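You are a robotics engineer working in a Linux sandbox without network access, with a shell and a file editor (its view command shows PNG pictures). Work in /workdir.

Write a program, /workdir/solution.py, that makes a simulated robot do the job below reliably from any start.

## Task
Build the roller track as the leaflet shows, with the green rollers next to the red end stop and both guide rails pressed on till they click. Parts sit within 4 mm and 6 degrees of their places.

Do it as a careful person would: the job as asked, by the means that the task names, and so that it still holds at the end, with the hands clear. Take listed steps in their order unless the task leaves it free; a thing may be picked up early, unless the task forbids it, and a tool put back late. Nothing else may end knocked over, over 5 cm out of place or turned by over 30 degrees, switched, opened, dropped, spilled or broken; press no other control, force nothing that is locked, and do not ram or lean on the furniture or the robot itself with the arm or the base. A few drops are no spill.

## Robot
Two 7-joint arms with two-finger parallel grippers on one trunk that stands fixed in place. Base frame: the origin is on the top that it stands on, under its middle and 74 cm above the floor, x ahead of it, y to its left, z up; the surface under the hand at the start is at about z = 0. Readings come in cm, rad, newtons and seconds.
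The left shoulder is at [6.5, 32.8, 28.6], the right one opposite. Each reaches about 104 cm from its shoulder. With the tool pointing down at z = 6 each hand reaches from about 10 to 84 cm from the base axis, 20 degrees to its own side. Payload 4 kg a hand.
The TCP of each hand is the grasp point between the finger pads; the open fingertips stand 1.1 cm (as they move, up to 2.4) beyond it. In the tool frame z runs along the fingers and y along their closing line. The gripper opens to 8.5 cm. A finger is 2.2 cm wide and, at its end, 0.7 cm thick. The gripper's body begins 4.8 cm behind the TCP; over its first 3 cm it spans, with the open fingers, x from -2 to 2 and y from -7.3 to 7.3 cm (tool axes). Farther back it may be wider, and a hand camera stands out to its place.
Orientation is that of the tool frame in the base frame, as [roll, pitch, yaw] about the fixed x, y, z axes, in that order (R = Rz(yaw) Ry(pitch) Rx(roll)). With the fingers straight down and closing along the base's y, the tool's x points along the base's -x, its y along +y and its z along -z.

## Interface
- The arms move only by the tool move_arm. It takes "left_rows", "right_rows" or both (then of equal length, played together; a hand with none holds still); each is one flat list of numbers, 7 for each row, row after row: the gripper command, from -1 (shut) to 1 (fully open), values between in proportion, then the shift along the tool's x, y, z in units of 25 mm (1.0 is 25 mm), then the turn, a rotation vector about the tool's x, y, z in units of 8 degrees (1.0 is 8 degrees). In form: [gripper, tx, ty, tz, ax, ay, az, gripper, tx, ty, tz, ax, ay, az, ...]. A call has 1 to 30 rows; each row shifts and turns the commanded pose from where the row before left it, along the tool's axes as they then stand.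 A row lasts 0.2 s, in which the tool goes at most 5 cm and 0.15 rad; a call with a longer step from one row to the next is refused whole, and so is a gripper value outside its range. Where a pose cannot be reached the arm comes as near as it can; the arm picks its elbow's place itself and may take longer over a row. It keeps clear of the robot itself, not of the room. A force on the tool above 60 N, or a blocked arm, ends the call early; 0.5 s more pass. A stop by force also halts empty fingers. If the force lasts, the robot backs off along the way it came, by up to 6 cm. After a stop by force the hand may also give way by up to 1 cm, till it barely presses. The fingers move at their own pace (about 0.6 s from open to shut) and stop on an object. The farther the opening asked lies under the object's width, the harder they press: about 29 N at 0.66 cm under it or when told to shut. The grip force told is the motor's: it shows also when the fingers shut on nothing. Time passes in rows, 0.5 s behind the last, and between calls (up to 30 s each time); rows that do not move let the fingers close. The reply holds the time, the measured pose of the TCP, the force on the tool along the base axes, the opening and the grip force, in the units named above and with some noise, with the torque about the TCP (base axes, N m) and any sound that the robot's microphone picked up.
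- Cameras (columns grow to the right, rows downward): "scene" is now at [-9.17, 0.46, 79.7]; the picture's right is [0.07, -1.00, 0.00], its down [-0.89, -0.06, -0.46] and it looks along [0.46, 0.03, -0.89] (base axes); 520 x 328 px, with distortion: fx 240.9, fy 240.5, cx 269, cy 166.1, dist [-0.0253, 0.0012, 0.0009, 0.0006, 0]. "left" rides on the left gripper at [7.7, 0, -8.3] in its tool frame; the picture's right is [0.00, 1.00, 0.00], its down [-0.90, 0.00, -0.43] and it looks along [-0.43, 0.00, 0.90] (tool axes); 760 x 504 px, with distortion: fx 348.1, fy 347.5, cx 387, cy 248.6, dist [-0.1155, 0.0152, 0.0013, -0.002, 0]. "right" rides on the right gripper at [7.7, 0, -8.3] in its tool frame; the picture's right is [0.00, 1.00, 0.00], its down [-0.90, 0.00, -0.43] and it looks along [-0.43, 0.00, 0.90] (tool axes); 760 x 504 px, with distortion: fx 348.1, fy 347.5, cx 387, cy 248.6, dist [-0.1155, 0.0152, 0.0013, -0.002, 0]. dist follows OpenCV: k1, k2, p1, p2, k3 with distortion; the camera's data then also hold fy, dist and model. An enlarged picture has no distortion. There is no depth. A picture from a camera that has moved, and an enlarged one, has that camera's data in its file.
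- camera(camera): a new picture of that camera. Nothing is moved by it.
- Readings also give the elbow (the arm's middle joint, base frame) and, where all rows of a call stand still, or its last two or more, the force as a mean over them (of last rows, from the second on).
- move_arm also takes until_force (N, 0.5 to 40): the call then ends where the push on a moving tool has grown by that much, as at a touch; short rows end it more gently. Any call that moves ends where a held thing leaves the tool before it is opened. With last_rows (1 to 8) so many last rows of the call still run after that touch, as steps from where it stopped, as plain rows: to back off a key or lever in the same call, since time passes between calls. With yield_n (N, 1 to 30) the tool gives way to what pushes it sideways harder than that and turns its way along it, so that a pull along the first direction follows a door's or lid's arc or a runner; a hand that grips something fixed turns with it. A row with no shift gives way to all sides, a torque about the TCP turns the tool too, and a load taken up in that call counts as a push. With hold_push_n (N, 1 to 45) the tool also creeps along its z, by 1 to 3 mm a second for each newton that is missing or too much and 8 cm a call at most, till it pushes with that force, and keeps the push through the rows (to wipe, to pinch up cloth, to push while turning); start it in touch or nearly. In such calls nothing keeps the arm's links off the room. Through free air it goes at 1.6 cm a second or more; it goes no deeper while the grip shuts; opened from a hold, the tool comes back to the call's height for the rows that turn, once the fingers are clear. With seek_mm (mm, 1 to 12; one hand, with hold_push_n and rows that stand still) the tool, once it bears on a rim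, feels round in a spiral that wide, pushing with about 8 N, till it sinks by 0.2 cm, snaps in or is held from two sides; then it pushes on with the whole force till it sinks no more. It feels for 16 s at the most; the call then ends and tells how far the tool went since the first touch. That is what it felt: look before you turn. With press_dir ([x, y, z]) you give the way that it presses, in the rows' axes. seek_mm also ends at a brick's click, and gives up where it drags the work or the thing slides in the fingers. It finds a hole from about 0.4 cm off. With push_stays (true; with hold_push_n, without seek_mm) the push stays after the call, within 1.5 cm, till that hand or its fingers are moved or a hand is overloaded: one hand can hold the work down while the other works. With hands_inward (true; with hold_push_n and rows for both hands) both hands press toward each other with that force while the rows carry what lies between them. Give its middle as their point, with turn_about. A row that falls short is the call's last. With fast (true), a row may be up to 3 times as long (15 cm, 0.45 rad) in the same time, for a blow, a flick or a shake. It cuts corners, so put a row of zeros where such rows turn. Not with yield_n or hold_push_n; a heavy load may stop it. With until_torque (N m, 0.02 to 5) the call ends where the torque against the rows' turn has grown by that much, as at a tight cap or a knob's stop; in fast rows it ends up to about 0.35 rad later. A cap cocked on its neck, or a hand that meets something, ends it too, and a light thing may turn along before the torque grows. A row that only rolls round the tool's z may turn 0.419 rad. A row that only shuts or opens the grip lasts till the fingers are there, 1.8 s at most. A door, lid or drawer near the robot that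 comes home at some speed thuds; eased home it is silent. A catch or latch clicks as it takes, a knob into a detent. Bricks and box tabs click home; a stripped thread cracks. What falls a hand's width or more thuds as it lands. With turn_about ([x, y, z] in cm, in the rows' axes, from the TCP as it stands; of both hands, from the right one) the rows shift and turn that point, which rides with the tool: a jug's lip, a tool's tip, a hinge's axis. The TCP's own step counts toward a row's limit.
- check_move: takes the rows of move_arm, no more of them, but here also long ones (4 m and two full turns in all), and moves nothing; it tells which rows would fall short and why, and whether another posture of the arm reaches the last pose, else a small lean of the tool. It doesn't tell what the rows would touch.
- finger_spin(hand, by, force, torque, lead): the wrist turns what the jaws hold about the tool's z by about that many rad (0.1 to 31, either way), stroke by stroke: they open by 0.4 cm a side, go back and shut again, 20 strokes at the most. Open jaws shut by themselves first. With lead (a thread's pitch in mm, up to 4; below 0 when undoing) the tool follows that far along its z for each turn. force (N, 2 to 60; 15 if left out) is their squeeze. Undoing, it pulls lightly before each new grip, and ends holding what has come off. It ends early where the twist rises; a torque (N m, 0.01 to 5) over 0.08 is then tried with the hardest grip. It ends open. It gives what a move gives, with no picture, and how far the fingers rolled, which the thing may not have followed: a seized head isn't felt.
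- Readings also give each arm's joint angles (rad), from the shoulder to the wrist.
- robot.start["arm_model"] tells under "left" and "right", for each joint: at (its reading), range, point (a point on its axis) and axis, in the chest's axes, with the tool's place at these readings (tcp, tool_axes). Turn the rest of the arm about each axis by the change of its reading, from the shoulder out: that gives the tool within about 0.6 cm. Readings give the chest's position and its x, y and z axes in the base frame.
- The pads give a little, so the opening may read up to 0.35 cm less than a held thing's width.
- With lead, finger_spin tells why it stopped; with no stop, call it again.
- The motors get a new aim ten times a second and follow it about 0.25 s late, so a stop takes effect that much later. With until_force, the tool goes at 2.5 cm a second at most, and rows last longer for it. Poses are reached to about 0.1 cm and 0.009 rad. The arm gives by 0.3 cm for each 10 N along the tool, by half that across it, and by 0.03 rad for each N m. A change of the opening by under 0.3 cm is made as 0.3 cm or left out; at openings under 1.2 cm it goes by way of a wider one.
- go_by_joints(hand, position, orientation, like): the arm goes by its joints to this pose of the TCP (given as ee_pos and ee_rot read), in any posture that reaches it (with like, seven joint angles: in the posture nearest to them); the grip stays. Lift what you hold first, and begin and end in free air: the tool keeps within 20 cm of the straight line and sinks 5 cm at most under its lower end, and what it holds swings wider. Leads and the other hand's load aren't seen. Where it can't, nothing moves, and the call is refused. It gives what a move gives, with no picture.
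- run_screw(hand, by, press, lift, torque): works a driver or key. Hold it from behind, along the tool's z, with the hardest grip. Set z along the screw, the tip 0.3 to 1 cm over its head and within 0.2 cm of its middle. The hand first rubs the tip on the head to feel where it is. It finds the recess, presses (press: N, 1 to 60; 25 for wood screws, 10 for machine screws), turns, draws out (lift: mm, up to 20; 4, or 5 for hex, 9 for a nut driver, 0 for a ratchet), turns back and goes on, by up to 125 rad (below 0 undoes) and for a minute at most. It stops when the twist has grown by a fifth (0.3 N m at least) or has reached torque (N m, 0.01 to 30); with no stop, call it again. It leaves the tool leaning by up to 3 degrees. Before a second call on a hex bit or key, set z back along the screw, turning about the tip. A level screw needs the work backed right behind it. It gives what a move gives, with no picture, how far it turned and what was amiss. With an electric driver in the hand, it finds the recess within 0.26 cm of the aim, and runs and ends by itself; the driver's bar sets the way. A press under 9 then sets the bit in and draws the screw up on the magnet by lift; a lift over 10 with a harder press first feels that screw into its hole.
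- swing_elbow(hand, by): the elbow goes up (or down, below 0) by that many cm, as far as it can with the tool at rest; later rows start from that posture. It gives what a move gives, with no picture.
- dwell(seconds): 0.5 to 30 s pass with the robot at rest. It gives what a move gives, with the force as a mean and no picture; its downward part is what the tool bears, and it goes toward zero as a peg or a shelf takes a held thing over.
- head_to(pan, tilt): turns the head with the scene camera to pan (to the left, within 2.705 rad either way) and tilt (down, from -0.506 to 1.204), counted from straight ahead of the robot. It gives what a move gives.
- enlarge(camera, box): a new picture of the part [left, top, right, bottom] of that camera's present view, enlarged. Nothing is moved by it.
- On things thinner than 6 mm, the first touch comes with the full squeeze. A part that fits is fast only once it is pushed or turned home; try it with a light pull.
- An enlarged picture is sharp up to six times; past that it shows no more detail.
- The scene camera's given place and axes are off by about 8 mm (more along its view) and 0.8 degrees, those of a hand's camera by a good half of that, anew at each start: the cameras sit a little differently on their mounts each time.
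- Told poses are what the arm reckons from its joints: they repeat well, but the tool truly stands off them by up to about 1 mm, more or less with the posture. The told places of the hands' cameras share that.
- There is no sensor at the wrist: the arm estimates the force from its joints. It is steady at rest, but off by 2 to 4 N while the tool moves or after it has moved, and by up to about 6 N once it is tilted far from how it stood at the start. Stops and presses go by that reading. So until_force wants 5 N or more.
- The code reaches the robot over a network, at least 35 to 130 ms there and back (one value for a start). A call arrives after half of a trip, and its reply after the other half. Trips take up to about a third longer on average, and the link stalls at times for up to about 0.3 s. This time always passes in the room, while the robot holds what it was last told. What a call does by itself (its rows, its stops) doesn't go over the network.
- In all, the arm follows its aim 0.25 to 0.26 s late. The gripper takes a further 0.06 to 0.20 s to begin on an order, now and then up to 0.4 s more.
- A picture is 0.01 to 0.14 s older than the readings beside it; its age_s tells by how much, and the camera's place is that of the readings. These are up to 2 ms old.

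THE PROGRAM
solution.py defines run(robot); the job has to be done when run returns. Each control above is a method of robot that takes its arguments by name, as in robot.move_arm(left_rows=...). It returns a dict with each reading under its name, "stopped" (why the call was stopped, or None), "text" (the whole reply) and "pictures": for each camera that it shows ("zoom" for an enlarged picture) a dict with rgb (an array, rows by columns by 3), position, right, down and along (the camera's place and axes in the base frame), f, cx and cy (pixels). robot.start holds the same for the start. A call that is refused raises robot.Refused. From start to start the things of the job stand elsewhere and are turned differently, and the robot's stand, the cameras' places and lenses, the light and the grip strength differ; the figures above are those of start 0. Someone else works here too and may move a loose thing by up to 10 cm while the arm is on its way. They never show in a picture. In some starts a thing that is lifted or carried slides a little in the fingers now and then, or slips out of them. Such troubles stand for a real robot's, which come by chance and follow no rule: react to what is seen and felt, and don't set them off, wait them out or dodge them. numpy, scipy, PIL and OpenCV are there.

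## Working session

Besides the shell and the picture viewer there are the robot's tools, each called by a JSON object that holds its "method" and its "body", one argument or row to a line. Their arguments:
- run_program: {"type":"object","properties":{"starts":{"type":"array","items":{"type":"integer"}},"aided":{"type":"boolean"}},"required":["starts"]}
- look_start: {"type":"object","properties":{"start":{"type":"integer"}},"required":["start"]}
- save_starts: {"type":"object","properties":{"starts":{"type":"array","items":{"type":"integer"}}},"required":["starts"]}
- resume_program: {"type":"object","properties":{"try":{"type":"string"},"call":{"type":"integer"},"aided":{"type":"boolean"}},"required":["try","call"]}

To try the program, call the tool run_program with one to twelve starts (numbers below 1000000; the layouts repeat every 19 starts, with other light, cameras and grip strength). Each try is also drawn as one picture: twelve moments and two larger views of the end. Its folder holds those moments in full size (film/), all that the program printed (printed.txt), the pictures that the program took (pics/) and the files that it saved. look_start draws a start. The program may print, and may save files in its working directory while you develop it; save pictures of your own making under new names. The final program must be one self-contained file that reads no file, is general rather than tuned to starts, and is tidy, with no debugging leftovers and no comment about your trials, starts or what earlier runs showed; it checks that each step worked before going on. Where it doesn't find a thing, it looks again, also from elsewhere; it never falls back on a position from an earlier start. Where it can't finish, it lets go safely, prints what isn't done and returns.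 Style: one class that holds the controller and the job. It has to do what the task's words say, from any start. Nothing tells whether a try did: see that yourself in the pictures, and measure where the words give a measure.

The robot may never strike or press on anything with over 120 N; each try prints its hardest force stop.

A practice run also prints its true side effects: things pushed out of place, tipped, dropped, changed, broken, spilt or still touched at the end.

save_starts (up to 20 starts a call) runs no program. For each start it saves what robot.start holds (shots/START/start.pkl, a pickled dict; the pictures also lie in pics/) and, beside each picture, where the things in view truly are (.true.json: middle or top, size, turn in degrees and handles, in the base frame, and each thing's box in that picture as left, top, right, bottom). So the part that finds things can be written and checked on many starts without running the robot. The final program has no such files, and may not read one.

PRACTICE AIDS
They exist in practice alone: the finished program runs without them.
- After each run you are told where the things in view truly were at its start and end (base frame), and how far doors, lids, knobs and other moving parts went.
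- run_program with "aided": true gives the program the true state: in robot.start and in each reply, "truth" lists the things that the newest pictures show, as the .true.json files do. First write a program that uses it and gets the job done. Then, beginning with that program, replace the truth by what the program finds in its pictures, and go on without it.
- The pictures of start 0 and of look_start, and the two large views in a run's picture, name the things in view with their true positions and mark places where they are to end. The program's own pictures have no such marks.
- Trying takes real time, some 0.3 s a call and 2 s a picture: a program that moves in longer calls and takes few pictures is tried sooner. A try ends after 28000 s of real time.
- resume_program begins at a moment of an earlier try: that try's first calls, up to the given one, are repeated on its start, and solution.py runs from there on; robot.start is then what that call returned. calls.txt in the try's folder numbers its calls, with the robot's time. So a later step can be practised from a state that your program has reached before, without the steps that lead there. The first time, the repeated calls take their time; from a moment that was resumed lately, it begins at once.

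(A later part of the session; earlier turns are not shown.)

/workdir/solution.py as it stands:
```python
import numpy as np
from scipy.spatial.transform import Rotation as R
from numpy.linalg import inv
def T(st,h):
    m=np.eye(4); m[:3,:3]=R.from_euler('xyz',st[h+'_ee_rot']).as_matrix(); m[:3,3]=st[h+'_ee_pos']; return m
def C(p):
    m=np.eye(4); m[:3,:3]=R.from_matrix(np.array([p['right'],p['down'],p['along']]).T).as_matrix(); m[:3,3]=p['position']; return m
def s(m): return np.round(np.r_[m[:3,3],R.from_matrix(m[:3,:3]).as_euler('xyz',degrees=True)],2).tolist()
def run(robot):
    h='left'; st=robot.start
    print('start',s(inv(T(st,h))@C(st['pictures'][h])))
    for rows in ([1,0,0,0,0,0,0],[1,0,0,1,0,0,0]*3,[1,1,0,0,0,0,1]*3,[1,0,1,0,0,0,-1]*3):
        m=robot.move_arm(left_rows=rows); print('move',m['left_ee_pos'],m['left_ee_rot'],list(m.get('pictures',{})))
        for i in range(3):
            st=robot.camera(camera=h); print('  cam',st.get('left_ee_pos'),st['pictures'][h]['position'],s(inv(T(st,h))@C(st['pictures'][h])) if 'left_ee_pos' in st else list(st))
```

```bash
cd /workdir; cat -n dev/core.py | sed -n 481,1000p
```

```text
   481	        ticks = np.arange(-int((length + 4) / cell), int((length + 4) / cell) + 1) * cell
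   482	        best, best_yaw = np.full(plan.shape, -1.0), np.zeros(plan.shape)
   483	        for yaw in np.arange(0, 180, 2.0 if length > 10 else 5.0):
   484	            cos, sin = np.cos(np.radians(yaw)), np.sin(np.radians(yaw))
   485	            u = np.abs(ticks[:, None] * cos + ticks[None] * sin) - length
   486	            v = np.abs(ticks[None] * cos - ticks[:, None] * sin) - width
   487	            outside = np.maximum(u, v)
   488	            body, rim = outside < 0, (outside > 0.7) & (outside < 1.7)
   489	            if kind == 'frame':
   490	                body &= (u > -2.4) | (v > -1.4)
   491	                rim = (outside > 1.5) & (outside < 3) | (u < -4) & (v < -3) & (v > -4.5)
   492	            kernel = (body / body.sum() - rim / rim.sum()).astype(np.float32)
   493	            score = cv2.filter2D(plan, -1, kernel, borderType=cv2.BORDER_CONSTANT)
   494	            best_yaw[score > best] = yaw
   495	            best = np.maximum(best, score)
   496	        found = []
   497	        while best.max() > least and len(found) < 8:
   498	            i, j = np.unravel_index(best.argmax(), best.shape)
   499	            found.append(pose((xs[i], ys[j], height), best_yaw[i, j]))
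   500	            nearby = np.abs(carry(inv(found[-1]), plane))
   501	            best[(nearby[..., 0] < length + 3) & (nearby[..., 1] < width + 1.5)] = -1
   502	        return found
   503	
   504	    @staticmethod
   505	    def visible_edges(view, kind, local, covers):
   506	        """The edges in sight of a part at the pose local in the camera's axes, with their normals."""
   507	        edges = edges_of(kind, inv(local)[:3, 3])
   508	        points = carry(local, edges[:, :3])
   509	        pixels = project(view, points)
   510	        along = project(view, carry(local, edges[:, :3] + 0.02 * edges[:, 3:])) - pixels
   511	        length = norm(along, axis=1)
   512	        seen = (points[:, 2] > 1) & (length > 0.02) & (sample(view.clear, pixels[None])[0] > 0.99)
   513	        for other, place in covers:
   514	            into = inv(place) @ view.pose
   515	            seen &= ~hidden(into[:3, 3], carry(into, points), solids(other) * 1.03)
   516	        return edges[seen], (along[seen] / length[seen, None])[:, ::-1] * [1, -1]
   517	
   518	    def scan(self, view, kind, place, ranges, covers=(), pivot=(0, 0, 0)):
   519	        """The pose near place whose edges match best; ranges maps a twist axis to (reach, step)."""
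   520	        place = place @ pose(pivot)
   521	        local = inv(view.pose) @ place
   522	        edges, normals = self.visible_edges(view, kind, local @ inv(pose(pivot)), covers)
   523	        if len(edges) >= 10:
   524	            axes = [np.arange(-round(reach / step), round(reach / step) + 1) * step
   525	                    for reach, step in (ranges.get(axis, (0, 1)) for axis in range(6))]
   526	            grid = np.array(list(itertools.product(*axes)), float)
   527	            turned = (edges[:, :3] - pivot) @ Rotation.from_rotvec(grid[:, 3:]).as_matrix().transpose(0, 2, 1)
   528	            pixels = project(view, carry(local, turned + grid[:, None, :3]).astype(np.float32))
   529	            doubled = np.stack([normals[:, 0] ** 2 - normals[:, 1] ** 2, 2 * normals.prod(1)], 1)
   530	            score = (sample(view.field * view.clear[..., None], pixels) * doubled).sum((1, 2))
   531	            place = place @ twist(grid[score.argmax()])
   532	        return place @ inv(pose(pivot))
   533	
   534	    def adjust(self, terms, spread, radii, start=0.0):
   535	        """Fits unknowns of a given prior spread to the edges in the pictures.
   536	
   537	        A term is (view, kind, covers, a function from the unknowns to the part's pose in the
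   538	        camera's axes). Gives the unknowns and the share of the edges that match at the end:
   539	        that of the lengthwise or that of the crosswise edges, whichever is less.
   540	        """
   541	        values, prior, share = np.zeros(len(spread)) + start, 1 / np.square(spread), 0.0
   542	        for radius in radii:
   543	            matches, hits, lengthwise = [], [], []
   544	            for view, kind, covers, local in terms:
   545	                edges, normals = self.visible_edges(view, kind, local(values), covers)
   546	                if len(edges) < 10:
   547	                    continue
   548	                points = edges[:, :3]
   549	                pixels = project(view, carry(local(values), points))
   550	                shift, strength = find_edges(view.image, pixels, normals, radius)
   551	                matches.append((view, local, points, pixels + shift[:, None] * normals,
   552	                                normals * ramp(strength, 2, 8)[:, None]))
   553	                hits += list((np.abs(shift) < 1.2) & (strength > 3.5))
   554	                lengthwise += list(np.abs(edges[:, 3]) > 0.999)
   555	            if not matches:
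   556	                return values, 0.0
   557	
   558	            def misses(trial):
   559	                return np.concatenate([((project(view, carry(local(trial), points)) - targets) * weights).sum(1)
   560	                                       for view, local, points, targets, weights in matches])
   561	
   562	            for _ in range(2):
   563	                error = misses(values)
   564	                slopes = np.array([(misses(values + step) - error) / 1e-5 for step in 1e-5 * np.eye(len(values))])
   565	                weighted = slopes / (1 + (3 * error / radius) ** 2)
   566	                values = values - np.linalg.solve(weighted @ slopes.T + np.diag(prior),
   567	                                                  weighted @ error + prior * values)
   568	            groups = (np.array(lengthwise), ~np.array(lengthwise))
   569	            share = min(np.sum(hits & group) / max(group.sum(), 14) for group in groups)
   570	        return values, share
   571	
   572	    def fit(self, view, kind, place, spread, covers=(), radii=(4, 3, 2, 1.5)):
   573	        """A part's pose refined on its edges, and the share of them that match."""
   574	        local = inv(view.pose) @ place
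   575	        values, share = self.adjust([(view, kind, covers, lambda x: local @ twist(x))], spread, radii)
   576	        return place @ twist(values), share
   577	
   578	    @staticmethod
   579	    def colour_share(view, kind, place):
   580	        """How much of a part's upper side has the part's colour, of what is in sight."""
   581	        across = np.cross(place[:3, 0], (0, 0, 1)) * HALF[kind][1]
   582	        middle = carry(place, np.outer(np.linspace(-0.9, 0.9, 30), (HALF[kind][0], 0, 0)))
   583	        top = middle + [0, 0, 0.6 * np.abs(place[2, :3]) @ HALF[kind]]
   584	        pixels = project(view, carry(inv(view.pose), np.array([top + side * across for side in (-0.7, 0, 0.7)])))
   585	        clear = sample(view.clear, pixels)
   586	        return (sample(view.colour[kind], pixels) * clear).sum() / max(clear.sum(), 18)
   587	
   588	    def covers(self, hand, frame=False):
   589	        """The fitted parts, and the frame if asked, as things that can hide an edge."""
   590	        things = [(kind, self.frame[hand] @ seat) for kind, seat in self.fitted.values()]
   591	        return things + [('frame', self.frame[hand])] * frame
   592	
   593	    def convincing(self, view, kind, place, share):
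   594	        return share > 0.55 and self.colour_share(view, kind, place) > 0.35
   595	
   596	    # ------------------------------------------------------------------ finding things
   597	
   598	    def find_frame(self):
   599	        """The frame's rough pose, from the head's camera."""
   600	        view = self.make_view(self.robot.start['pictures']['scene'], 'scene')
   601	        for pan, tilt in ((0, 1.05), (0.5, 1.0), (-0.5, 1.0), (0, 0.7), (None, None)):
   602	            found = self.detect(view, 'frame', BOARD_THICKNESS + SLOT_FLOOR)
   603	            if found:
   604	                return raised(found[0], -SLOT_FLOOR)
   605	            if pan is not None:
   606	                for hand in HANDS:
   607	                    self.park(hand)
   608	                self.call('head_to', pan=pan, tilt=tilt)
   609	                view = self.look('scene')
   610	        raise RuntimeError('the frame is not to be seen')
   611	
   612	    def calibrate(self, hand, rough):
   613	        """Measures the frame, and how the hand's camera sits on its mount, from several sides."""
   614	        views = []
   615	        bearing = -SIDE[hand] * posture(hand, pose(rough[:3, 3]) @ DOWN)[0]
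   616	        for turn, height in ((70, 21), (70, 14), (160, 14), (250, 14), (250, 21)):
   617	            self.visit(hand, pose(rough[:3, 3] + [0, 0, height], bearing + SIDE[hand] * turn) @ DOWN)
   618	            views.append(self.look(hand))
   619	        self.mount[hand], self.frame[hand] = self.solve_mount(hand, views, rough)
   620	
   621	    def solve_mount(self, hand, views, rough):
   622	        """The camera's pose on the tool and the frame's pose that agree with all the views."""
   623	        glimpses = [self.glimpse_frame(view, raised(place, -SLOT_FLOOR), 4.5) for view in (views[0], views[-1])
   624	                    for place in self.detect(view, 'frame', rough[2, 3] + SLOT_FLOOR, rough[:2, 3], (10, 10), 0.1)[:1]]
   625	        if not glimpses:
   626	            raise RuntimeError(f'the {hand} camera does not find the frame')
   627	        first = max(glimpses, key=lambda glimpse: glimpse[1])[0]
   628	        glimpses = [self.glimpse_frame(view, first, 1.8) for view in views]
   629	        corners = np.array(list(itertools.product((-10, 10), (-7, 7), (3,))))
   630	        spread = np.array([0.4, 0.4, 0.6, 0.01, 0.01, 0.01, 1, 1, 0.01, 0.002, 0.002, 0.03])
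   631	        fits = []
   632	        for turn in EITHER_WAY:
   633	            level = pose((*first[:2, 3], rough[2, 3]), heading(first)) @ turn
   634	
   635	            def local(values, view):
   636	                return inv(view.tool @ self.told_mount[hand] @ twist(values[:6])) @ level @ twist(values[6:])
   637	
   638	            def misses(values):
   639	                seen = [(carry(local(values, view), corners) - carry(inv(view.pose) @ place @ turn, corners)) * share
   640	                        for view, (place, share) in zip(views, glimpses)]
   641	                return np.r_[np.ravel(seen), 0.05 * values / spread]
   642	
   643	            start = least_squares(misses, np.zeros(12), loss='soft_l1', f_scale=0.1, x_scale=spread).x
   644	            values, share = self.adjust([(view, 'frame', (), partial(local, view=view)) for view in views],
   645	                                        spread, (6, 4, 3, 2, 1.5), start)
   646	            fits.append((share, self.told_mount[hand] @ twist(values[:6]), level @ twist(values[6:])))
   647	        share, mount, frame = max(fits, key=lambda fit: fit[0])
   648	        if share < 0.55:
   649	            raise RuntimeError(f'the {hand} camera does not measure the frame well')
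   650	        return mount, frame
   651	
   652	    def glimpse_frame(self, view, place, reach):
   653	        """The frame's pose in one picture, and the share of its edges that match."""
   654	        place = self.scan(view, 'frame', place, {0: (reach, 0.3), 1: (1.8, 0.2), 2: (0.8, 0.8), 5: (reach / 60, 0.0175)})
   655	        return self.fit(view, 'frame', place, (1, 1, 1, 0.03, 0.03, 0.1), radii=(8, 6, 4, 3, 2))
   656	
   657	    def trace(self, view, kind, place, reach=1.0):
   658	        """A part that lies level near place, and whether it is truly there."""
   659	        covers = self.covers(view.camera, frame=True)
   660	        place = self.scan(view, kind, place, {0: (1.6 * reach, 0.15), 1: (reach, 0.12), 5: (0.06 * reach, 0.012)},
   661	                          covers)
   662	        place, share = self.fit(view, kind, place, (1, 1, 0.05, 0.003, 0.003, 0.1), covers)
   663	        return place, self.convincing(view, kind, place, share)
   664	
   665	    def survey(self, view):
   666	        """Adds the loose parts that a hand's picture shows to those that are known."""
   667	        frame = self.frame[view.camera]
   668	        for kind in {kind for step, (kind, _) in enumerate(STEPS) if step not in self.fitted}:
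   669	            for rough in self.detect(view, kind, frame[2, 3] + HALF[kind][2], view.tool[:2, 3], (22, 22)):
   670	                place, there = self.trace(view, kind, rough, 1.5)
   671	                inside = np.abs(carry(inv(frame), place[:3, 3])[:2]) < np.add(HALF['frame'][:2], 0.5)
   672	                if there and not inside.all() and not self.by_leaflet(place):
   673	                    self.forget(place)
   674	                    self.loose.append((kind, place))
   675	
   676	    def by_leaflet(self, place):
   677	        """Whether a place lies behind the frame, where the leaflet leans and shows drawn parts."""
   678	        ahead, aside = place[:2, 3] - self.frame['left'][:2, 3]
   679	        return ahead > HALF['frame'][0] + 1.5 and abs(aside) < 32
   680	
   681	    def forget(self, place):
   682	        self.loose = [(kind, other) for kind, other in self.loose if norm(other[:3, 3] - place[:3, 3]) > 1.2]
   683	
   684	    def lacking(self, kind):
   685	        """How many more parts of a kind the track needs than are known to lie about."""
   686	        needed = sum(other == kind and step not in self.fitted for step, (other, _) in enumerate(STEPS))
   687	        return needed - sum(other == kind for other, _ in self.loose)
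   688	
   689	    def survey_at(self, x, y):
   690	        hand = 'left' if y > self.frame['left'][1, 3] - 5 else 'right'
   691	        self.visit(hand, pose((np.clip(x, 24, 40), np.clip(y, -45, 42), 21), 90 * SIDE[hand]) @ DOWN)
   692	        self.survey(self.look(hand))
   693	
   694	    def search(self, wanted):
   695	        """Looks for loose parts where the head's camera suggests them, then all over the work place."""
   696	        for hand in HANDS:
   697	            self.park(hand)
   698	        view, frame = self.look('scene'), self.frame['left']
   699	        for kind in NAME:
   700	            for hint in self.detect(view, kind, frame[2, 3] + HALF[kind][2])[:max(self.lacking(kind), 0) + 2]:
   701	                on_frame = (np.abs(carry(inv(frame), hint[:3, 3])[:2]) < np.add(HALF['frame'][:2], 2)).all()
   702	                known = any(other == kind and norm(place[:3, 3] - hint[:3, 3]) < 4.5 for other, place in self.loose)
   703	                if self.lacking(kind) > 0 and not (on_frame or known or self.by_leaflet(hint)):
   704	                    self.survey_at(*hint[:2, 3])
   705	        for x, y in itertools.product((36, 24), (42, 24, 6, -12, -30, -45)):
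   706	            if any(kind == wanted for kind, _ in self.loose):
   707	                return
   708	            self.survey_at(x, y)
   709	        raise LookupError(f'no loose {NAME[wanted]} is to be found')
   710	
   711	    # ------------------------------------------------------------------ handling parts
   712	
   713	    def crowding(self, hand, kind, place, tool, opening):
   714	        """How much of the open fingers would be in the way of the other things."""
   715	        tip, inner = fingertip(opening), opening / 2
   716	        points = carry(tool, np.array([(x, side * (inner + thickness), tip - back) for x in (-1.2, 0, 1.2)
   717	                                       for side in (-1, 1) for back, outer in ((0, 0.85), (1.2, 1.2), (2.5, 1.8))
   718	                                       for thickness in (0, outer)]))
   719	        blocked = np.zeros(len(points), bool)
   720	        for other, where in self.loose + self.covers(hand, frame=True):
   721	            local = carry(inv(where), points)
   722	            if norm(where[:3, 3] - place[:3, 3]) < 1.2:
   723	                continue
   724	            if other in ROLLERS:
   725	                radius = np.where(np.abs(local[:, 0]) < HALF[other][0], HALF[other][1], AXLE_RADIUS)
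   726	                blocked |= (np.abs(local[:, 0]) < AXLE_END) & (norm(local[:, 1:], axis=1) < radius)
   727	            else:
   728	                boxes = solids(other)[:, None]
   729	                blocked |= ((local > boxes[:, :, 0]) & (local < boxes[:, :, 1])).all(2).any(0)
   730	        return blocked.sum()
   731	
   732	    def plan(self, kind, seat):
   733	        """The easiest way to bring a part to a seat."""
   734	        if not any(other == kind for other, _ in self.loose):
   735	            self.search(kind)
   736	        alongs, above, leans = GRIP[kind]
   737	        ways = []
   738	        for place in (place @ turn for other, place in self.loose if other == kind for turn in EITHER_WAY):
   739	            for hand, along, lean, play in itertools.product(HANDS, alongs, leans, (1.4, 0.6)):
   740	                grip = pose((along, 0, above), pitch=lean) @ DOWN
   741	                opening = 2 * HALF[kind][1] + play
   742	                crowding = self.crowding(hand, kind, place, place @ grip, opening)
   743	                cost = (strain(hand, place @ grip) + 4 * leans.index(lean) + 3 * alongs.index(along) - 2 * play
   744	                        + 25 * (crowding > 0) + crowding + 3 * (hand in self.parked)
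   745	                        + 12 * (SIDE[hand] * (place[1, 3] - self.frame[hand][1, 3]) < 0))
   746	                for turn in EITHER_WAY:
   747	                    goal = self.frame[hand] @ seat @ turn
   748	                    ways.append(SimpleNamespace(
   749	                        hand=hand, kind=kind, place=place, grip=grip, opening=opening, seat=seat @ turn,
   750	                        cost=cost + strain(hand, goal @ grip) + abs(wrap(heading(goal) - heading(place))) / 45))
   751	        way = min(ways, key=lambda way: way.cost)
   752	        if way.cost > 95:
   753	            self.loose = [(other, place) for other, place in self.loose if other != kind]
   754	            raise RuntimeError(f'the {NAME[kind]} lies out of reach')
   755	        return way
   756	
   757	    def still_there(self, hand, kind, place, reach):
   758	        """The pose of the part that the hand is about to take."""
   759	        view = self.look(hand)
   760	        seen, there = self.trace(view, kind, place, reach)
   761	        if not there:
   762	            self.lift(hand, TRANSIT + 6)
   763	            self.survey(self.look(hand))
   764	            raise RuntimeError(f'the {NAME[kind]} is not where it was')
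   765	        return seen
   766	
   767	    def take(self, way):
   768	        """Picks up a part as planned."""
   769	        hand, kind, place, grip = way.hand, way.kind, way.place, way.grip
   770	        self.forget(place)
   771	        self.visit(hand, raised(place @ grip, 7.5))
   772	        self.set_opening(hand, way.opening)
   773	        place = self.still_there(hand, kind, place, 1.0)
   774	        self.settle(hand, raised(place @ grip, 7.5))
   775	        touched = self.lower(hand, 7.5, step=0.5)
   776	        place = self.still_there(hand, kind, place, 0.5)
   777	        if touched or norm((inv(self.tool(hand)) @ place @ grip)[:3, 3]) > 0.5:
   778	            self.loose.append((kind, place))
   779	            raise RuntimeError(f'the fingers do not get round the {NAME[kind]}')
   780	        self.set_opening(hand, 0.0)
   781	        self.held = SimpleNamespace(hand=hand, kind=kind, place=inv(self.tool(hand)) @ place, origin=place)
   782	        self.check_grip()
   783	
   784	    def check_grip(self):
   785	        held = self.held
   786	        if abs(self.state[held.hand + '_opening'] - 2 * HALF[held.kind][1] + 0.1) > 0.35:
   787	            self.held = None
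   788	            raise RuntimeError(f'the {NAME[held.kind]} is not in the fingers')
   789	
   790	    def measure_held(self):
   791	        """Measures how the part sits in the fingers and where the frame stands, in one picture."""
   792	        self.check_grip()
   793	        held = self.held
   794	        view = self.look(held.hand)
   795	        before = view.tool @ held.place
   796	        slid = self.scan(view, held.kind, before, {0: (2.0, 0.1), 2: (1.0, 0.2), 4: (0.21, 0.0175)},
   797	                         pivot=inv(held.place)[:3, 3])
   798	        fits = [self.fit(view, held.kind, guess, (2, 0.1, 2, 0.005, 0.5, 0.01)) for guess in (before, slid)]
   799	        place, share = fits[int(fits[1][1] > fits[0][1] - 0.02)]
   800	        if share < 0.65:
   801	            raise RuntimeError(f'it is not clear how the {NAME[held.kind]} sits in the fingers')
   802	        held.place = inv(view.tool) @ place
   803	        self.refit_frame(view, [(held.kind, place)])
   804	
   805	    def refit_frame(self, view, covers=()):
   806	        frame, share = self.fit(view, 'frame', self.frame[view.camera], (0.3, 0.3, 0.05, 0.001, 0.001, 0.01),
   807	                                self.covers(view.camera) + list(covers), radii=(5, 3, 2, 1.5))
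   808	        if share > 0.4:
   809	            self.frame[view.camera] = frame
   810	
   811	    def misfit(self, hand, kind, place, seat):
   812	        """How far the ends of a part lie beside and above their places."""
   813	        ends = np.outer((-1, 1), (HOLE_AT.get(kind, AXLE_END), 0, 0))
   814	        offsets = carry(place, ends) - carry(self.frame[hand] @ seat, ends)
   815	        return norm(offsets[:, :2], axis=1).max(), offsets[:, 2].max()
   816	
   817	    def insert(self, seat):
   818	        """Carries the held part over its seat and lowers it in."""
   819	        held = self.held
   820	        hand, kind = held.hand, held.kind
   821	        hover = ENTRY[kind] + 0.7
   822	
   823	        def over_seat(height):
   824	            return raised(self.frame[hand] @ seat, height) @ inv(held.place)
   825	
   826	        tallest = max([PIN_TOP] + [seat[2, 3] + HALF[other][2] for other, seat in self.fitted.values()])
   827	        clear = max(tallest + 0.8 + HALF[kind][2] - seat[2, 3], hover + 1)
   828	        self.lift(hand, over_seat(clear)[2, 3])
   829	        self.check_grip()
   830	        self.travel(hand, over_seat(clear))
   831	        self.measure_held()
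   832	        for shift in ((0, 0), (0, 0), (0.12, 0), (-0.12, 0), (0, 0.12), (0, -0.12)):
   833	            for _ in range(4):
   834	                target = over_seat(hover)
   835	                self.settle(hand, pose((*shift, 0)) @ target, held.place[:3, 3])
   836	                self.measure_held()
   837	                if self.misfit(hand, kind, raised(target @ held.place, -hover), seat)[0] < 0.08:
   838	                    break
   839	            self.lower(hand, hover + 0.6, step=0.25)
   840	            self.measure_held()
   841	            beside, above = self.misfit(hand, kind, self.tool(hand) @ held.place, seat)
   842	            if beside < 0.4 and above < 0.9:
   843	                return
   844	            self.lift(hand, over_seat(hover)[2, 3])
   845	        raise RuntimeError(f'the {NAME[kind]} does not go into its seat')
   846	
   847	    def let_go(self):
   848	        held, self.held = self.held, None
   849	        self.set_opening(held.hand, 2 * HALF[held.kind][1] + 0.7)
   850	        self.lift(held.hand, TRANSIT)
   851	
   852	    def is_seated(self, view, kind, seat):
   853	        """Whether a picture shows a part of the kind in a seat."""
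   854	        hand = view.camera
   855	        covers = [(other, place) for other, place in self.covers(hand)
   856	                  if norm(place[:3, 3] - (self.frame[hand] @ seat)[:3, 3]) > 0.1]
   857	        place = self.scan(view, kind, self.frame[hand] @ seat, {0: (0.2, 0.1), 1: (0.3, 0.1)}, covers)
   858	        place, share = self.fit(view, kind, place, (0.3, 0.3, 0.2, 0.005, 0.02, 0.02), covers)
   859	        beside, above = self.misfit(hand, kind, place, seat)
   860	        return self.convincing(view, kind, place, share + 0.1) and beside < 0.5 and above < 0.85
   861	
   862	    def put_back(self):
   863	        """Sets the held part down where it was taken from."""
   864	        held = self.held
   865	        down = held.origin @ inv(held.place)
   866	        self.lift(held.hand, TRANSIT)
   867	        self.travel(held.hand, raised(down, TRANSIT - down[2, 3]))
   868	        self.lower(held.hand, TRANSIT - down[2, 3] + 0.5)
   869	        self.let_go()
   870	        self.loose.append((held.kind, held.origin))
   871	
   872	    # ------------------------------------------------------------------ the job
   873	
   874	    def fit_part(self, step):
   875	        kind, seat = STEPS[step]
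   876	        way = self.plan(kind, seat)
   877	        self.take(way)
   878	        self.insert(way.seat)
   879	        self.let_go()
   880	        if not self.is_seated(self.look(way.hand), kind, seat):
   881	            raise RuntimeError(f'the {NAME[kind]} is not in its seat')
   882	        self.fitted[step] = (kind, seat)
   883	
   884	    def press_rail(self, step):
   885	        """Presses on a rail's middle with shut fingers till it clicks."""
   886	        tips = pose((0, 0, HALF['rail'][2] + fingertip(0))) @ DOWN
   887	        _, hand, top = min(((strain(hand, top) + 5 * (hand in self.parked), hand, top) for hand in HANDS
   888	                            for top in (self.frame[hand] @ STEPS[step][1] @ turn @ tips for turn in EITHER_WAY)),
   889	                           key=lambda way: way[0])
   890	        self.visit(hand, raised(top, 5))
   891	        self.set_opening(hand, 0.0)
   892	        for depth in (1.8, 2.3):
   893	            self.settle(hand, raised(top, 1.5))
   894	            self.heard.clear()
   895	            self.lower(hand, 2.0, step=0.25)
   896	            if self.tool(hand)[2, 3] > top[2, 3] + 0.45:
   897	                del self.fitted[step]
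   898	                raise RuntimeError('the guide rail stands on a pin')
   899	            self.move(hand, raised(self.aim[hand], -depth), step=0.25, rest=4)
   900	            self.lift(hand, top[2, 3] + 1.5)
   901	            if any('snap' in sound or 'click' in sound for sound in self.heard):
   902	                self.clicked.add(step)
   903	                self.lift(hand, TRANSIT)
   904	                return
   905	        raise RuntimeError('the guide rail does not click')
   906	
   907	    def recover(self):
   908	        """Empties the fingers and gets the hands clear of the work."""
   909	        if self.held:
   910	            try:
   911	                self.check_grip()
   912	                self.put_back()
   913	            except (RuntimeError, self.robot.Refused) as problem:
   914	                print(problem)
   915	                if self.held:
   916	                    self.let_go()
   917	        for hand in HANDS:
   918	            if self.opening[hand] == 0 and self.state[hand + '_opening'] > 0.3:
   919	                self.set_opening(hand, min(self.state[hand + '_opening'] + 0.8, FULL_OPENING))
   920	            self.lift(hand, TRANSIT)
   921	
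   922	    def attempt(self, action, *arguments, tries=6):
   923	        """Does something, and tries it anew after a setback."""
   924	        for _ in range(tries):
   925	            try:
   926	                return action(*arguments)
   927	            except (RuntimeError, self.robot.Refused) as problem:
   928	                print('Setback:', problem)
   929	                self.recover()
   930	        raise LookupError('it has been tried too often')
   931	
   932	    def do_step(self, step):
   933	        if step not in self.fitted:
   934	            self.fit_part(step)
   935	        if STEPS[step][0] == 'rail':
   936	            self.press_rail(step)
   937	
   938	    def inspect(self):
   939	        """Looks the track over and forgets the parts that are not in their seats."""
   940	        hand = 'right'
   941	        self.visit(hand, self.frame[hand] @ pose((0, 0, 21), -90) @ DOWN)
   942	        self.set_opening(hand, FULL_OPENING)
   943	        view = self.look(hand)
   944	        self.refit_frame(view)
   945	        self.fitted = {step: part for step, part in self.fitted.items() if self.is_seated(view, *part)}
   946	
   947	    def run(self):
   948	        try:
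   949	            self.raise_elbows()
   950	            rough = self.attempt(self.find_frame, tries=2)
   951	            for hand in HANDS:
   952	                self.attempt(self.calibrate, hand, rough, tries=3)
   953	            for step in range(len(STEPS)):
   954	                self.attempt(self.do_step, step)
   955	            self.attempt(self.inspect, tries=2)
   956	        except (LookupError, RuntimeError, self.robot.Refused) as problem:
   957	            print('Stopping:', problem)
   958	        for hand in HANDS:
   959	            self.park(hand)
   960	        missing = [f'{NAME[kind]} of step {step + 1}' for step, (kind, _) in enumerate(STEPS)
   961	                   if step not in self.fitted or kind == 'rail' and step not in self.clicked]
   962	        print('Not done: ' + ', '.join(missing) if missing else 'The roller track is built.')
   963	
   964	
   965	def run(robot):
   966	    RollerTrackJob(robot).run()
```

```bash
cd /workdir; cat dev/wrap.py; cat dev/mk.sh; cat dev/ev.sh; cat dev/off.py; ls; ls runs 2>/dev/null
```

```text
# ---- practice logging ----
import pickle as _pk, time as _tm, traceback as _tb
import builtins as _bi
_lines=[]
def print(*a,**k): _lines.append(' '.join(str(x) for x in a))
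def _show(p):
    return '(%.2f %.2f %.2f | %.1f %.1f %.1f)' % (*p[:3,3], *Rotation.from_matrix(p[:3,:3]).as_euler('xyz',degrees=True))
class _Dev(RollerTrackJob):
    n=0; pics=0; log=[]
    def call(self, control, **a):
        super().call(control, **a); self.n+=1
        st=self.state; h=a.get('hand') or ('left' if 'left_rows' in a else 'right')
        extra=[l[:200] for l in st['text'].split('\n') if not l.startswith(('time','left_','right_','chest','head pan','left joints','right joints','truth'))]
        extra=[('TOUCH' if 'changed by as much' in l else l) for l in extra]
        if extra or control!='move_arm' or 'until_force' in a or VERBOSE:
            print(f'  [{self.n}] t={st["time"]} {control} {h} {_show(self.tool(h)@DOWN)} F{st[h+"_contact_force"]} o={st[h+"_opening"]} g={st[h+"_grip_force"]} j={np.degrees(st[h+"_joint angles"]).astype(int).tolist()}',*extra)
        self.maxelb=max(getattr(self,'maxelb',0),st['left_elbow'][1] if self.n>3 else 0)
    known=[]
    def truth(self,reply):
        for t in reply.get('truth') or []:
            if not any(w in t['name'] for w in ('roller','stop','rail','frame')): continue
            key=(t['name'],tuple(t.get('centre',t.get('top',()))),t.get('yaw') or 0,t.get('tilt') or 0,tuple(t.get('size',())))
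            if not any(k[0]==key[0] and norm(np.subtract(k[1],key[1]))<0.25 and abs(wrap(k[2]-key[2],180))<2 and abs(k[3]-key[3])<2 for k in self.known):
                self.known.append(key); print('      TRUTH',*key)
    def look(self, camera):
        reply=self.robot.camera(camera=camera); self.truth(reply)
        v=self.make_view(reply['pictures'][camera],camera); self.n+=1; self.pics+=1
        self.log.append(dict(n=self.n,camera=camera,state={k:x for k,x in self.state.items() if k!='pictures'},mount=dict(self.mount),told=self.told_mount,frame=dict(self.frame),fitted=dict(self.fitted),held=None if self.held is None else dict(vars(self.held)),loose=list(self.loose)))
        print(f'  [{self.n}] PIC {self.pics} {camera}', _show(v.tool@DOWN) if camera in HANDS else '')
        return v
    def convincing(self, view, kind, place, share):
        r=super().convincing(view, kind, place, share)
        if share>0.3 or not self.quiet: print(f'      {kind} {_show(place)} share {share:.2f} col {self.colour_share(view,kind,place):.2f} {"ok" if r else "NO"}')
        return r
    quiet=False
    shares=[]
    def fit(self,*a,**k):
        r=super().fit(*a,**k); self.shares=self.shares[-5:]+[round(float(r[1]),2)]; return r
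    def survey(self,*a,**k):
        self.quiet=True
        try: return super().survey(*a,**k)
        finally: self.quiet=False; print('    loose',[(k,_show(p)) for k,p in self.loose])
    def calibrate(self,hand,rough):
        super().calibrate(hand,rough); print('CAL',hand,_show(inv(self.told_mount[hand])@self.mount[hand]),_show(self.frame[hand]))
    def measure_held(self,*a,**k):
        r=super().measure_held(*a,**k); print('      inhand',_show(inv(self.held.place)@DOWN),'at',_show(self.tool(self.held.hand)@self.held.place),'sh',self.shares[-3:],'frame',_show(self.frame[self.held.hand])); return r
    def misfit(self,*a):
        r=super().misfit(*a); print('      misfit %.2f %.2f'%r); return r
    def do_step(self,step):
        print('STEP',step,STEPS[step][0],'t',self.state['time']); return super().do_step(step)
    def take(self,w):
        print('  take',w.hand,w.kind,_show(w.place),'grip',_show(w.grip@DOWN),'open',w.opening,'cost',round(w.cost,1)); return super().take(w)
VERBOSE=False
def run(robot):
    j=_Dev(robot); t0=_tm.process_time()
    try: j.run()
    except Exception: print('CRASH',_tb.format_exc()[-900:])
    _pk.dump(j.log,open('log.pkl','wb'))
    print('calls',j.n,'pics',j.pics,'t',j.state['time'],'cpu',round(_tm.process_time()-t0),'maxelb',j.maxelb)
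    open('log.txt','w').write('\n'.join(_lines)+'\n')
    _bi.print('\n'.join(l[:(900 if l.startswith('CRASH') else 110)] for l in _lines if not l.startswith((' ','STEP','CAL')))[-900:])
cd /workdir; cat dev/core.py dev/wrap.py > solution.py; python3 -m py_compile solution.py && echo built
# ev.sh run pattern before after
grep -v "loose \[" /workdir/runs/$1/log.txt | sed -e 's/ j=\[[^]]*\]//' -e 's/ frame (.*//' -e 's/the commanded pose is.*//' | grep -B$3 -A$4 -- "$2" | cut -c1-${5:-165}
from core import *
import pickle,json,time
class Rb: pass
def job(start):
    r=Rb(); r.start=pickle.load(open(f'/workdir/shots/{start}/start.pkl','rb')); return RollerTrackJob(r)
def load(J,path,hand):
    pic=pickle.load(open(path,'rb'))
    if 'st' in pic: J.state=pic['st']
    return J.make_view(pic,hand)
def draw(J,view,items,out,scale=2,crop=None,mask=True):
    im=cv2.resize(np.clip(view.image,0,255).astype(np.uint8),None,fx=scale,fy=scale,interpolation=cv2.INTER_CUBIC)
    if mask:
        cs,_=cv2.findContours((view.clear>0).astype(np.uint8),cv2.RETR_LIST,cv2.CHAIN_APPROX_SIMPLE)
        cv2.drawContours(im,[(c*scale).astype(np.int32) for c in cs],-1,(0,255,255),1)
    for it in items:
        kind,place=it[:2]; covers=it[2] if len(it)>2 else ()
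        local=inv(view.pose)@place
        pts,n=J.visible_edges(view,kind,local,covers)
        px=(project(view,carry(local,pts[:,:3]))+0.5)*scale-0.5
        for p in px: cv2.circle(im,(int(round(p[0]*8)),int(round(p[1]*8))),10,(255,0,255),-1,cv2.LINE_AA,3)
    if crop: im=im[crop[1]*scale:crop[3]*scale,crop[0]*scale:crop[2]*scale]
    cv2.imwrite(out,im[...,::-1])
def show(p):
    return np.round(p[:3,3],3),np.round(Rotation.from_matrix(p[:3,:3]).as_euler('xyz',degrees=True),2)
import glob,os
from types import SimpleNamespace
from PIL import Image
def replay(run,k):
    """job and view as they were at picture k (1-based) of a try"""
    run=glob.glob(f'/workdir/runs/{run}*')[0]
    L=pickle.load(open(run+'/log.pkl','rb'))[k-1]
    files=[f for f in sorted(glob.glob(run+'/pics/*.json')) if not os.path.basename(f).startswith('000') and 'true' not in f]
    f=files[k-1]; pic=json.load(open(f)); pic['rgb']=np.array(Image.open(f[:-5]+'.png').convert('RGB'))
    J=job(0); J.state=L['state']; J.mount=L['mount']; J.told_mount=L['told']; J.frame=L['frame']; J.fitted=L['fitted']; J.loose=L['loose']
    J.held=SimpleNamespace(**L['held']) if L['held'] else None
    return J,J.make_view(pic,L['camera'])
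__pycache__
dev
pics
runs
shots
solution.py
start0
002_start0
003_start0
004_start0
005_start0
005_start2
005_start5
006_start0
007_start0
008_start0
009_start0
010_start0
011_start0
012_start0
013_start1
013_start2
013_start3
013_start4
013_start5
013_start6
014_start1
014_start10
014_start11
014_start3
014_start6
014_start7
014_start8
014_start9
015_start9
```

View /workdir/start0/pics/000_scene.png

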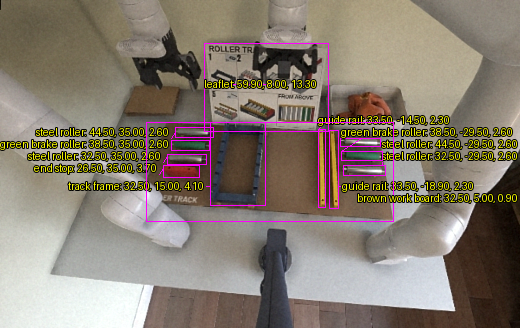

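```bash
cd /workdir; ls runs/014_start9 runs/014_start9/film; ls runs/014_start9/pics | wc -l; for s in 8 9 11; do echo == $s; grep -n "Setback\|CRASH\|left the tool\|heard" runs/014_start$s/log.txt | sed -e 's/ j=\[[^]]*\]//' | cut -c1-260; done; nproc
```

```text
runs/014_start9:
calls.txt
film
film.png
log.pkl
log.txt
pics
printed.txt
solution.py

runs/014_start9/film:
00_0s.png
01_27s.png
02_55s.png
03_74s.png
04_96s.png
05_117s.png
06_157s.png
07_186s.png
08_219s.png
09_257s.png
10_295s.png
11_338s.png
96
== 8
101:  [65] t=144.1 move_arm right (44.57 -34.47 10.61 | -0.0 -0.0 -90.1) F[-0.1, -1.4, -0.5] o=0.0 g=22.8 stopped in row 2 (right hand): the held thing left the tool; the commanded pose is now the measured one
102:Setback: the right hand was stopped: stopped in row 2 (right hand): the held thing left the tool; the commanded pose is now the measured one
330:  [240] t=397.6 move_arm left (27.78 -23.79 13.11 | 0.1 0.0 0.1) F[0.0, 0.9, -0.1] o=0.0 g=22.8 stopped in row 3 (left hand): the held thing left the tool; the commanded pose is now the measured one
331:Setback: the left hand was stopped: stopped in row 3 (left hand): the held thing left the tool; the commanded pose is now the measured one
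376:  [278] t=456.2 move_arm right (32.47 16.83 10.19 | 0.2 -0.1 0.2) F[-3.6, -9.1, 27.1] o=0.0 g=19.6 heard: snap
445:  [342] t=527.8 move_arm left (32.51 3.05 10.18 | 0.1 -0.1 0.2) F[-5.5, 8.5, 36.1] o=0.0 g=20.0 heard: snap
== 9
87:  [56] t=138.9 move_arm right (44.51 -29.56 10.66 | 0.1 0.1 -89.8) F[2.4, 1.3, -0.6] o=0.0 g=29.6 stopped in row 2 (right hand): the held thing left the tool; the commanded pose is now the measured one
88:Setback: the right hand was stopped: stopped in row 2 (right hand): the held thing left the tool; the commanded pose is now the measured one
103:  [71] t=168.3 go_by_joints left (44.53 34.98 10.72 | 0.2 14.8 -90.2) F[1.0, -0.5, -0.2] o=0.0 g=29.3 stopped (left hand): the held thing left the tool; the commanded pose is now the measured one
104:Setback: the left hand was stopped: stopped (left hand): the held thing left the tool; the commanded pose is now the measured one
121:Setback: it is not clear how the steel roller sits in the fingers
246:  [179] t=334.4 move_arm left (44.66 35.59 10.60 | -0.0 -0.2 89.7) F[0.5, -0.7, -2.8] o=0.0 g=28.2 stopped in row 2 (left hand): the held thing left the tool; the commanded pose is now the measured one
247:Setback: the left hand was stopped: stopped in row 2 (left hand): the held thing left the tool; the commanded pose is now the measured one
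249:  [180] t=335.2 move_arm left (44.71 35.60 12.40 | -0.1 -0.2 89.6) F[0.8, -0.6, -0.1] o=0.0 g=28.9 stopped in row 1 (left hand): the held thing left the tool; the commanded pose is now the measured one
250:Stopping: the left hand was stopped: stopped in row 1 (left hand): the held thing left the tool; the commanded pose is now the measured one
== 11
230:  [173] t=293.3 go_by_joints right (41.81 0.18 10.79 | -0.0 -0.2 -90.6) F[-0.2, 0.0, -0.1] o=0.0 g=25.1 stopped (right hand): the held thing left the tool; the commanded pose is now the measured one
231:Setback: the right hand was stopped: stopped (right hand): the held thing left the tool; the commanded pose is now the measured one
310:  [235] t=379.8 move_arm right (27.75 -14.49 13.18 | 0.1 -0.2 -0.4) F[0.0, 1.3, -0.8] o=0.0 g=23.6 stopped in row 3 (right hand): the held thing left the tool; the commanded pose is now the measured one
311:Setback: the right hand was stopped: stopped in row 3 (right hand): the held thing left the tool; the commanded pose is now the measured one
343:  [262] t=416.3 move_arm right (32.42 21.92 10.20 | 0.2 -0.1 0.1) F[-3.7, -10.3, 26.7] o=0.0 g=21.3 heard: snap
384:  [299] t=472.6 move_arm right (32.45 8.05 10.21 | 0.2 -0.2 -0.0) F[-5.4, -8.0, 31.3] o=0.0 g=21.1 heard: snap
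2
```

```bash
cd /workdir; sh dev/ev.sh 014_start11 "Setback" 6 16 150; echo ======; sh dev/ev.sh 014_start8 "Setback" 3 14 150
```

```text
      green (38.48 -29.49 2.57 | -0.0 0.0 -90.4) share 0.95 col 1.00 ok
  [168] t=286.4 move_arm right (38.48 -29.44 4.09 | -0.1 0.0 -90.1) F[-0.4, 1.2, 1.8] o=4.24 g=0.0
  [169] PIC 45 right (38.40 -29.41 4.12 | -0.0 0.1 -90.2)
      green (38.49 -29.49 2.58 | -0.0 0.0 -90.3) share 0.94 col 1.00 ok
  [172] t=291.3 go_by_joints right (40.11 -14.64 10.70 | -0.1 0.0 -90.6) F[0.2, -1.5, -1.4] o=2.76 g=30.7
  [173] t=293.3 go_by_joints right (41.81 0.18 10.79 | -0.0 -0.2 -90.6) F[-0.2, 0.0, -0.1] o=0.0 g=25.1 stopped (right hand): the held thing left the 
Setback: the right hand was stopped: stopped (right hand): the held thing left the tool; 
the green roller is not in the fingers
STEP 5 green t 294.3
  [176] t=296.7 go_by_joints right (41.20 -14.59 20.67 | 0.1 0.0 -90.7) F[0.2, 0.8, 0.5] o=0.0 g=24.9
  [177] t=298.6 go_by_joints right (40.54 -29.28 23.33 | 0.1 -0.1 -90.1) F[-1.3, 1.2, -0.4] o=0.0 g=24.9
  [178] t=300.6 go_by_joints right (39.97 -44.05 25.98 | 0.1 0.0 -90.1) F[0.3, 1.0, 0.2] o=0.0 g=25.0
      TRUTH green brake roller (41.8, -0.1, 2.6) -1.0 1 (2.7, 14.8, 2.7)
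  [179] PIC 46 scene 
  [180] t=303.8 go_by_joints right (40.01 -28.75 24.32 | 0.1 -0.1 -90.1) F[0.0, 1.1, 0.3] o=0.0 g=25.0
  [181] t=305.8 go_by_joints right (40.03 -13.40 22.60 | 0.0 -0.1 -90.0) F[-0.4, -0.1, 0.7] o=0.0 g=25.1
  [182] t=307.6 go_by_joints right (39.95 1.79 20.95 | 0.0 -0.1 -90.0) F[0.6, 0.1, 0.7] o=0.0 g=25.5
  [183] PIC 47 right (39.88 1.83 20.99 | 0.1 0.0 -90.1)
      green (41.81 -0.05 2.64 | -0.0 0.0 88.9) share 0.87 col 1.00 ok
      rail (33.46 -14.41 2.31 | -0.1 -0.0 -0.5) share 0.97 col 0.46 ok
  take right green (41.81 -0.05 2.64 | 0.0 -0.0 -91.1) grip (0.00 0.00 1.50 | 0.0 -0.0 0.0) open 4.199999999999999 cost -1.9
  [184] t=312.1 go_by_joints right (41.85 -0.08 14.99 | -0.0 0.0 -90.9) F[-1.0, 1.1, 1.0] o=0.0 g=24.6
  [185] t=314.1 move_arm right (41.81 -0.03 11.60 | 0.0 -0.1 -90.8) F[-0.1, 0.3, 1.7] o=0.0 g=25.2
--
  [227] PIC 60 right (27.63 -14.38 11.81 | 0.2 -0.2 -0.5)
      rail (33.50 -14.48 2.33 | -0.1 -0.0 -0.3) share 0.91 col 0.99 ok
  [232] t=377.1 move_arm right (27.68 -14.53 4.28 | -0.0 -0.1 -0.4) F[-0.3, 1.7, 1.7] o=2.81 g=0.0
  [233] PIC 61 right (27.69 -14.55 4.34 | 0.0 -0.1 -0.4)
      rail (33.50 -14.50 2.33 | -0.1 -0.1 -0.3) share 0.82 col 0.98 ok
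  [235] t=379.8 move_arm right (27.75 -14.49 13.18 | 0.1 -0.2 -0.4) F[0.0, 1.3, -0.8] o=0.0 g=23.6 stopped in row 3 (right hand): the held thing left 
Setback: the right hand was stopped: stopped in row 3 (right hand): the held thing left the tool; 
the guide rail is not in the fingers
STEP 7 rail t 380.6
  take right rail (33.56 -18.81 2.26 | 0.0 -0.1 -0.3) grip (-5.80 0.00 2.00 | 0.0 12.0 0.0) open 2.8 cost 6.9
  [237] t=382.4 go_by_joints right (27.76 -18.78 14.99 | 0.0 11.9 -0.1) F[-1.1, 1.9, 0.3] o=0.0 g=24.0
  [238] t=384.3 move_arm right (27.74 -18.76 11.80 | -0.1 12.0 -0.1) F[0.0, 0.0, 0.5] o=0.0 g=24.2
      TRUTH guide rail (31.8, -14.6, 2.3) 0 0 (30.6, 1.4, 2.2)
  [240] PIC 62 right (27.76 -18.79 11.76 | -0.0 11.9 -0.1)
      rail (33.51 -18.91 2.29 | 0.0 -0.0 -0.4) share 0.95 col 0.99 ok
  [242] t=390.4 move_arm right (27.63 -18.86 4.28 | -0.1 11.9 -0.1) F[-0.8, -0.7, 0.4] o=2.81 g=0.0
  [243] PIC 63 right (27.63 -18.88 4.30 | -0.1 12.0 -0.1)
      rail (33.50 -18.91 2.29 | 0.0 -0.1 -0.3) share 0.95 col 0.98 ok
  [246] t=394.8 go_by_joints right (27.32 -5.26 13.11 | -0.1 12.0 -0.4) F[0.2, -1.7, -0.6] o=1.4 g=30.8
  [247] t=396.5 go_by_joints right (26.96 8.43 13.09 | -0.1 12.0 -0.3) F[-1.8, -1.4, -0.3] o=1.4 g=30.8
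  [248] t=398.6 go_by_joints right (26.54 22.05 13.15 | -0.1 12.0 -0.4) F[-0.4, -0.8, -0.9] o=1.4 g=30.6
      TRUTH guide rail (32.4, 22.0, 11.1) 0 0 (30.6, 1.4, 2.2)
  [249] PIC 64 right (26.60 22.02 13.16 | -0.1 12.0 -0.4)
======
  [63] PIC 18 right (44.64 -34.41 4.10 | 0.0 0.0 -90.0)
      steel (44.53 -34.50 2.61 | 0.0 -0.0 -90.2) share 0.87 col 1.00 ok
  [65] t=144.1 move_arm right (44.57 -34.47 10.61 | -0.0 -0.0 -90.1) F[-0.1, -1.4, -0.5] o=0.0 g=22.8 stopped in row 2 (right hand): the held thing le
Setback: the right hand was stopped: stopped in row 2 (right hand): the held thing left the tool; 
the steel roller is not in the fingers
STEP 0 steel t 145.1
  take right steel (32.53 -34.52 2.61 | -0.0 -0.0 -90.2) grip (0.00 0.00 1.50 | 0.0 -0.0 0.0) open 4.199999999999999 cost 5.5
  [67] t=147.3 go_by_joints right (32.51 -34.56 15.00 | 0.1 0.0 -90.1) F[1.0, -0.4, -0.3] o=0.0 g=23.4
  [68] t=149.2 move_arm right (32.49 -34.53 11.56 | -0.1 0.0 -90.0) F[0.7, 0.4, -0.6] o=0.0 g=22.8
      TRUTH steel roller (44.5, -34.5, 2.6) 0 32 (2.7, 14.8, 2.7)
  [70] PIC 19 right (32.55 -34.49 11.54 | -0.0 0.0 -90.0)
      steel (32.55 -34.49 2.59 | -0.0 -0.0 -90.2) share 0.73 col 0.97 ok
  [72] t=155.2 move_arm right (32.55 -34.52 4.06 | -0.1 0.0 -90.1) F[-0.4, 0.2, -1.3] o=4.14 g=0.0
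  [73] PIC 20 right (32.60 -34.45 4.03 | -0.1 0.0 -90.0)
      steel (32.53 -34.47 2.59 | -0.0 0.0 -90.2) share 0.98 col 0.98 ok
  [76] t=160.4 go_by_joints right (28.89 -19.64 10.57 | -0.1 0.0 -90.0) F[1.5, 0.2, -2.3] o=2.74 g=30.0
  [77] t=162.5 go_by_joints right (25.25 -4.76 10.53 | -0.1 -0.1 -90.0) F[-0.3, 0.2, -1.7] o=2.74 g=29.5
  [78] t=164.2 go_by_joints right (21.58 10.05 10.50 | -0.1 -0.1 -90.0) F[0.7, -1.1, -1.4] o=2.74 g=30.1
--
  [238] PIC 64 left (27.69 -23.76 4.26 | 0.2 -0.0 0.1)
      rail (33.46 -23.78 2.29 | 0.0 -0.2 0.1) share 0.91 col 0.98 ok
  [240] t=397.6 move_arm left (27.78 -23.79 13.11 | 0.1 0.0 0.1) F[0.0, 0.9, -0.1] o=0.0 g=22.8 stopped in row 3 (left hand): the held thing left the 
Setback: the left hand was stopped: stopped in row 3 (left hand): the held thing left the tool; 
the guide rail is not in the fingers
STEP 7 rail t 398.4
  [243] t=401.1 go_by_joints left (30.23 -10.27 19.60 | 0.1 -0.3 18.3) F[0.0, 1.1, -0.5] o=0.0 g=22.9
  [244] t=402.6 go_by_joints left (32.64 3.39 21.23 | -0.3 0.0 35.9) F[-0.2, 1.2, 0.3] o=0.0 g=23.2
  [245] t=404.2 go_by_joints left (35.12 16.95 22.82 | 0.1 0.2 54.1) F[0.8, 1.4, 0.2] o=0.0 g=23.6
  [246] t=406.1 go_by_joints left (37.54 30.49 24.41 | -0.0 0.2 72.0) F[-1.0, 0.6, 0.1] o=0.0 g=23.1
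  [247] t=407.8 go_by_joints left (39.99 44.04 25.99 | -0.0 0.1 90.0) F[-0.4, 1.1, 0.2] o=0.0 g=23.4
  [248] PIC 65 scene 
  [249] t=411.6 go_by_joints right (37.59 -31.86 23.47 | -0.1 -0.1 -90.0) F[1.3, 0.0, -1.1] o=3.48 g=0.0
  [250] t=413.4 go_by_joints right (35.19 -19.80 21.00 | -0.2 -0.1 -90.0) F[0.3, -0.6, -0.3] o=3.48 g=0.0
  [251] PIC 66 right (35.25 -19.78 20.97 | -0.1 0.0 -90.0)
      rail (33.48 -23.94 2.28 | -0.1 -0.0 0.2) share 0.96 col 1.00 ok
      rail (33.56 -19.50 2.27 | 0.1 0.0 179.8) share 1.00 col 0.85 ok
  take right rail (33.56 -19.50 2.27 | -0.1 -0.0 -0.2) grip (-5.80 0.00 2.00 | 0.0 12.0 0.0) open 2.8 cost 7.2
```

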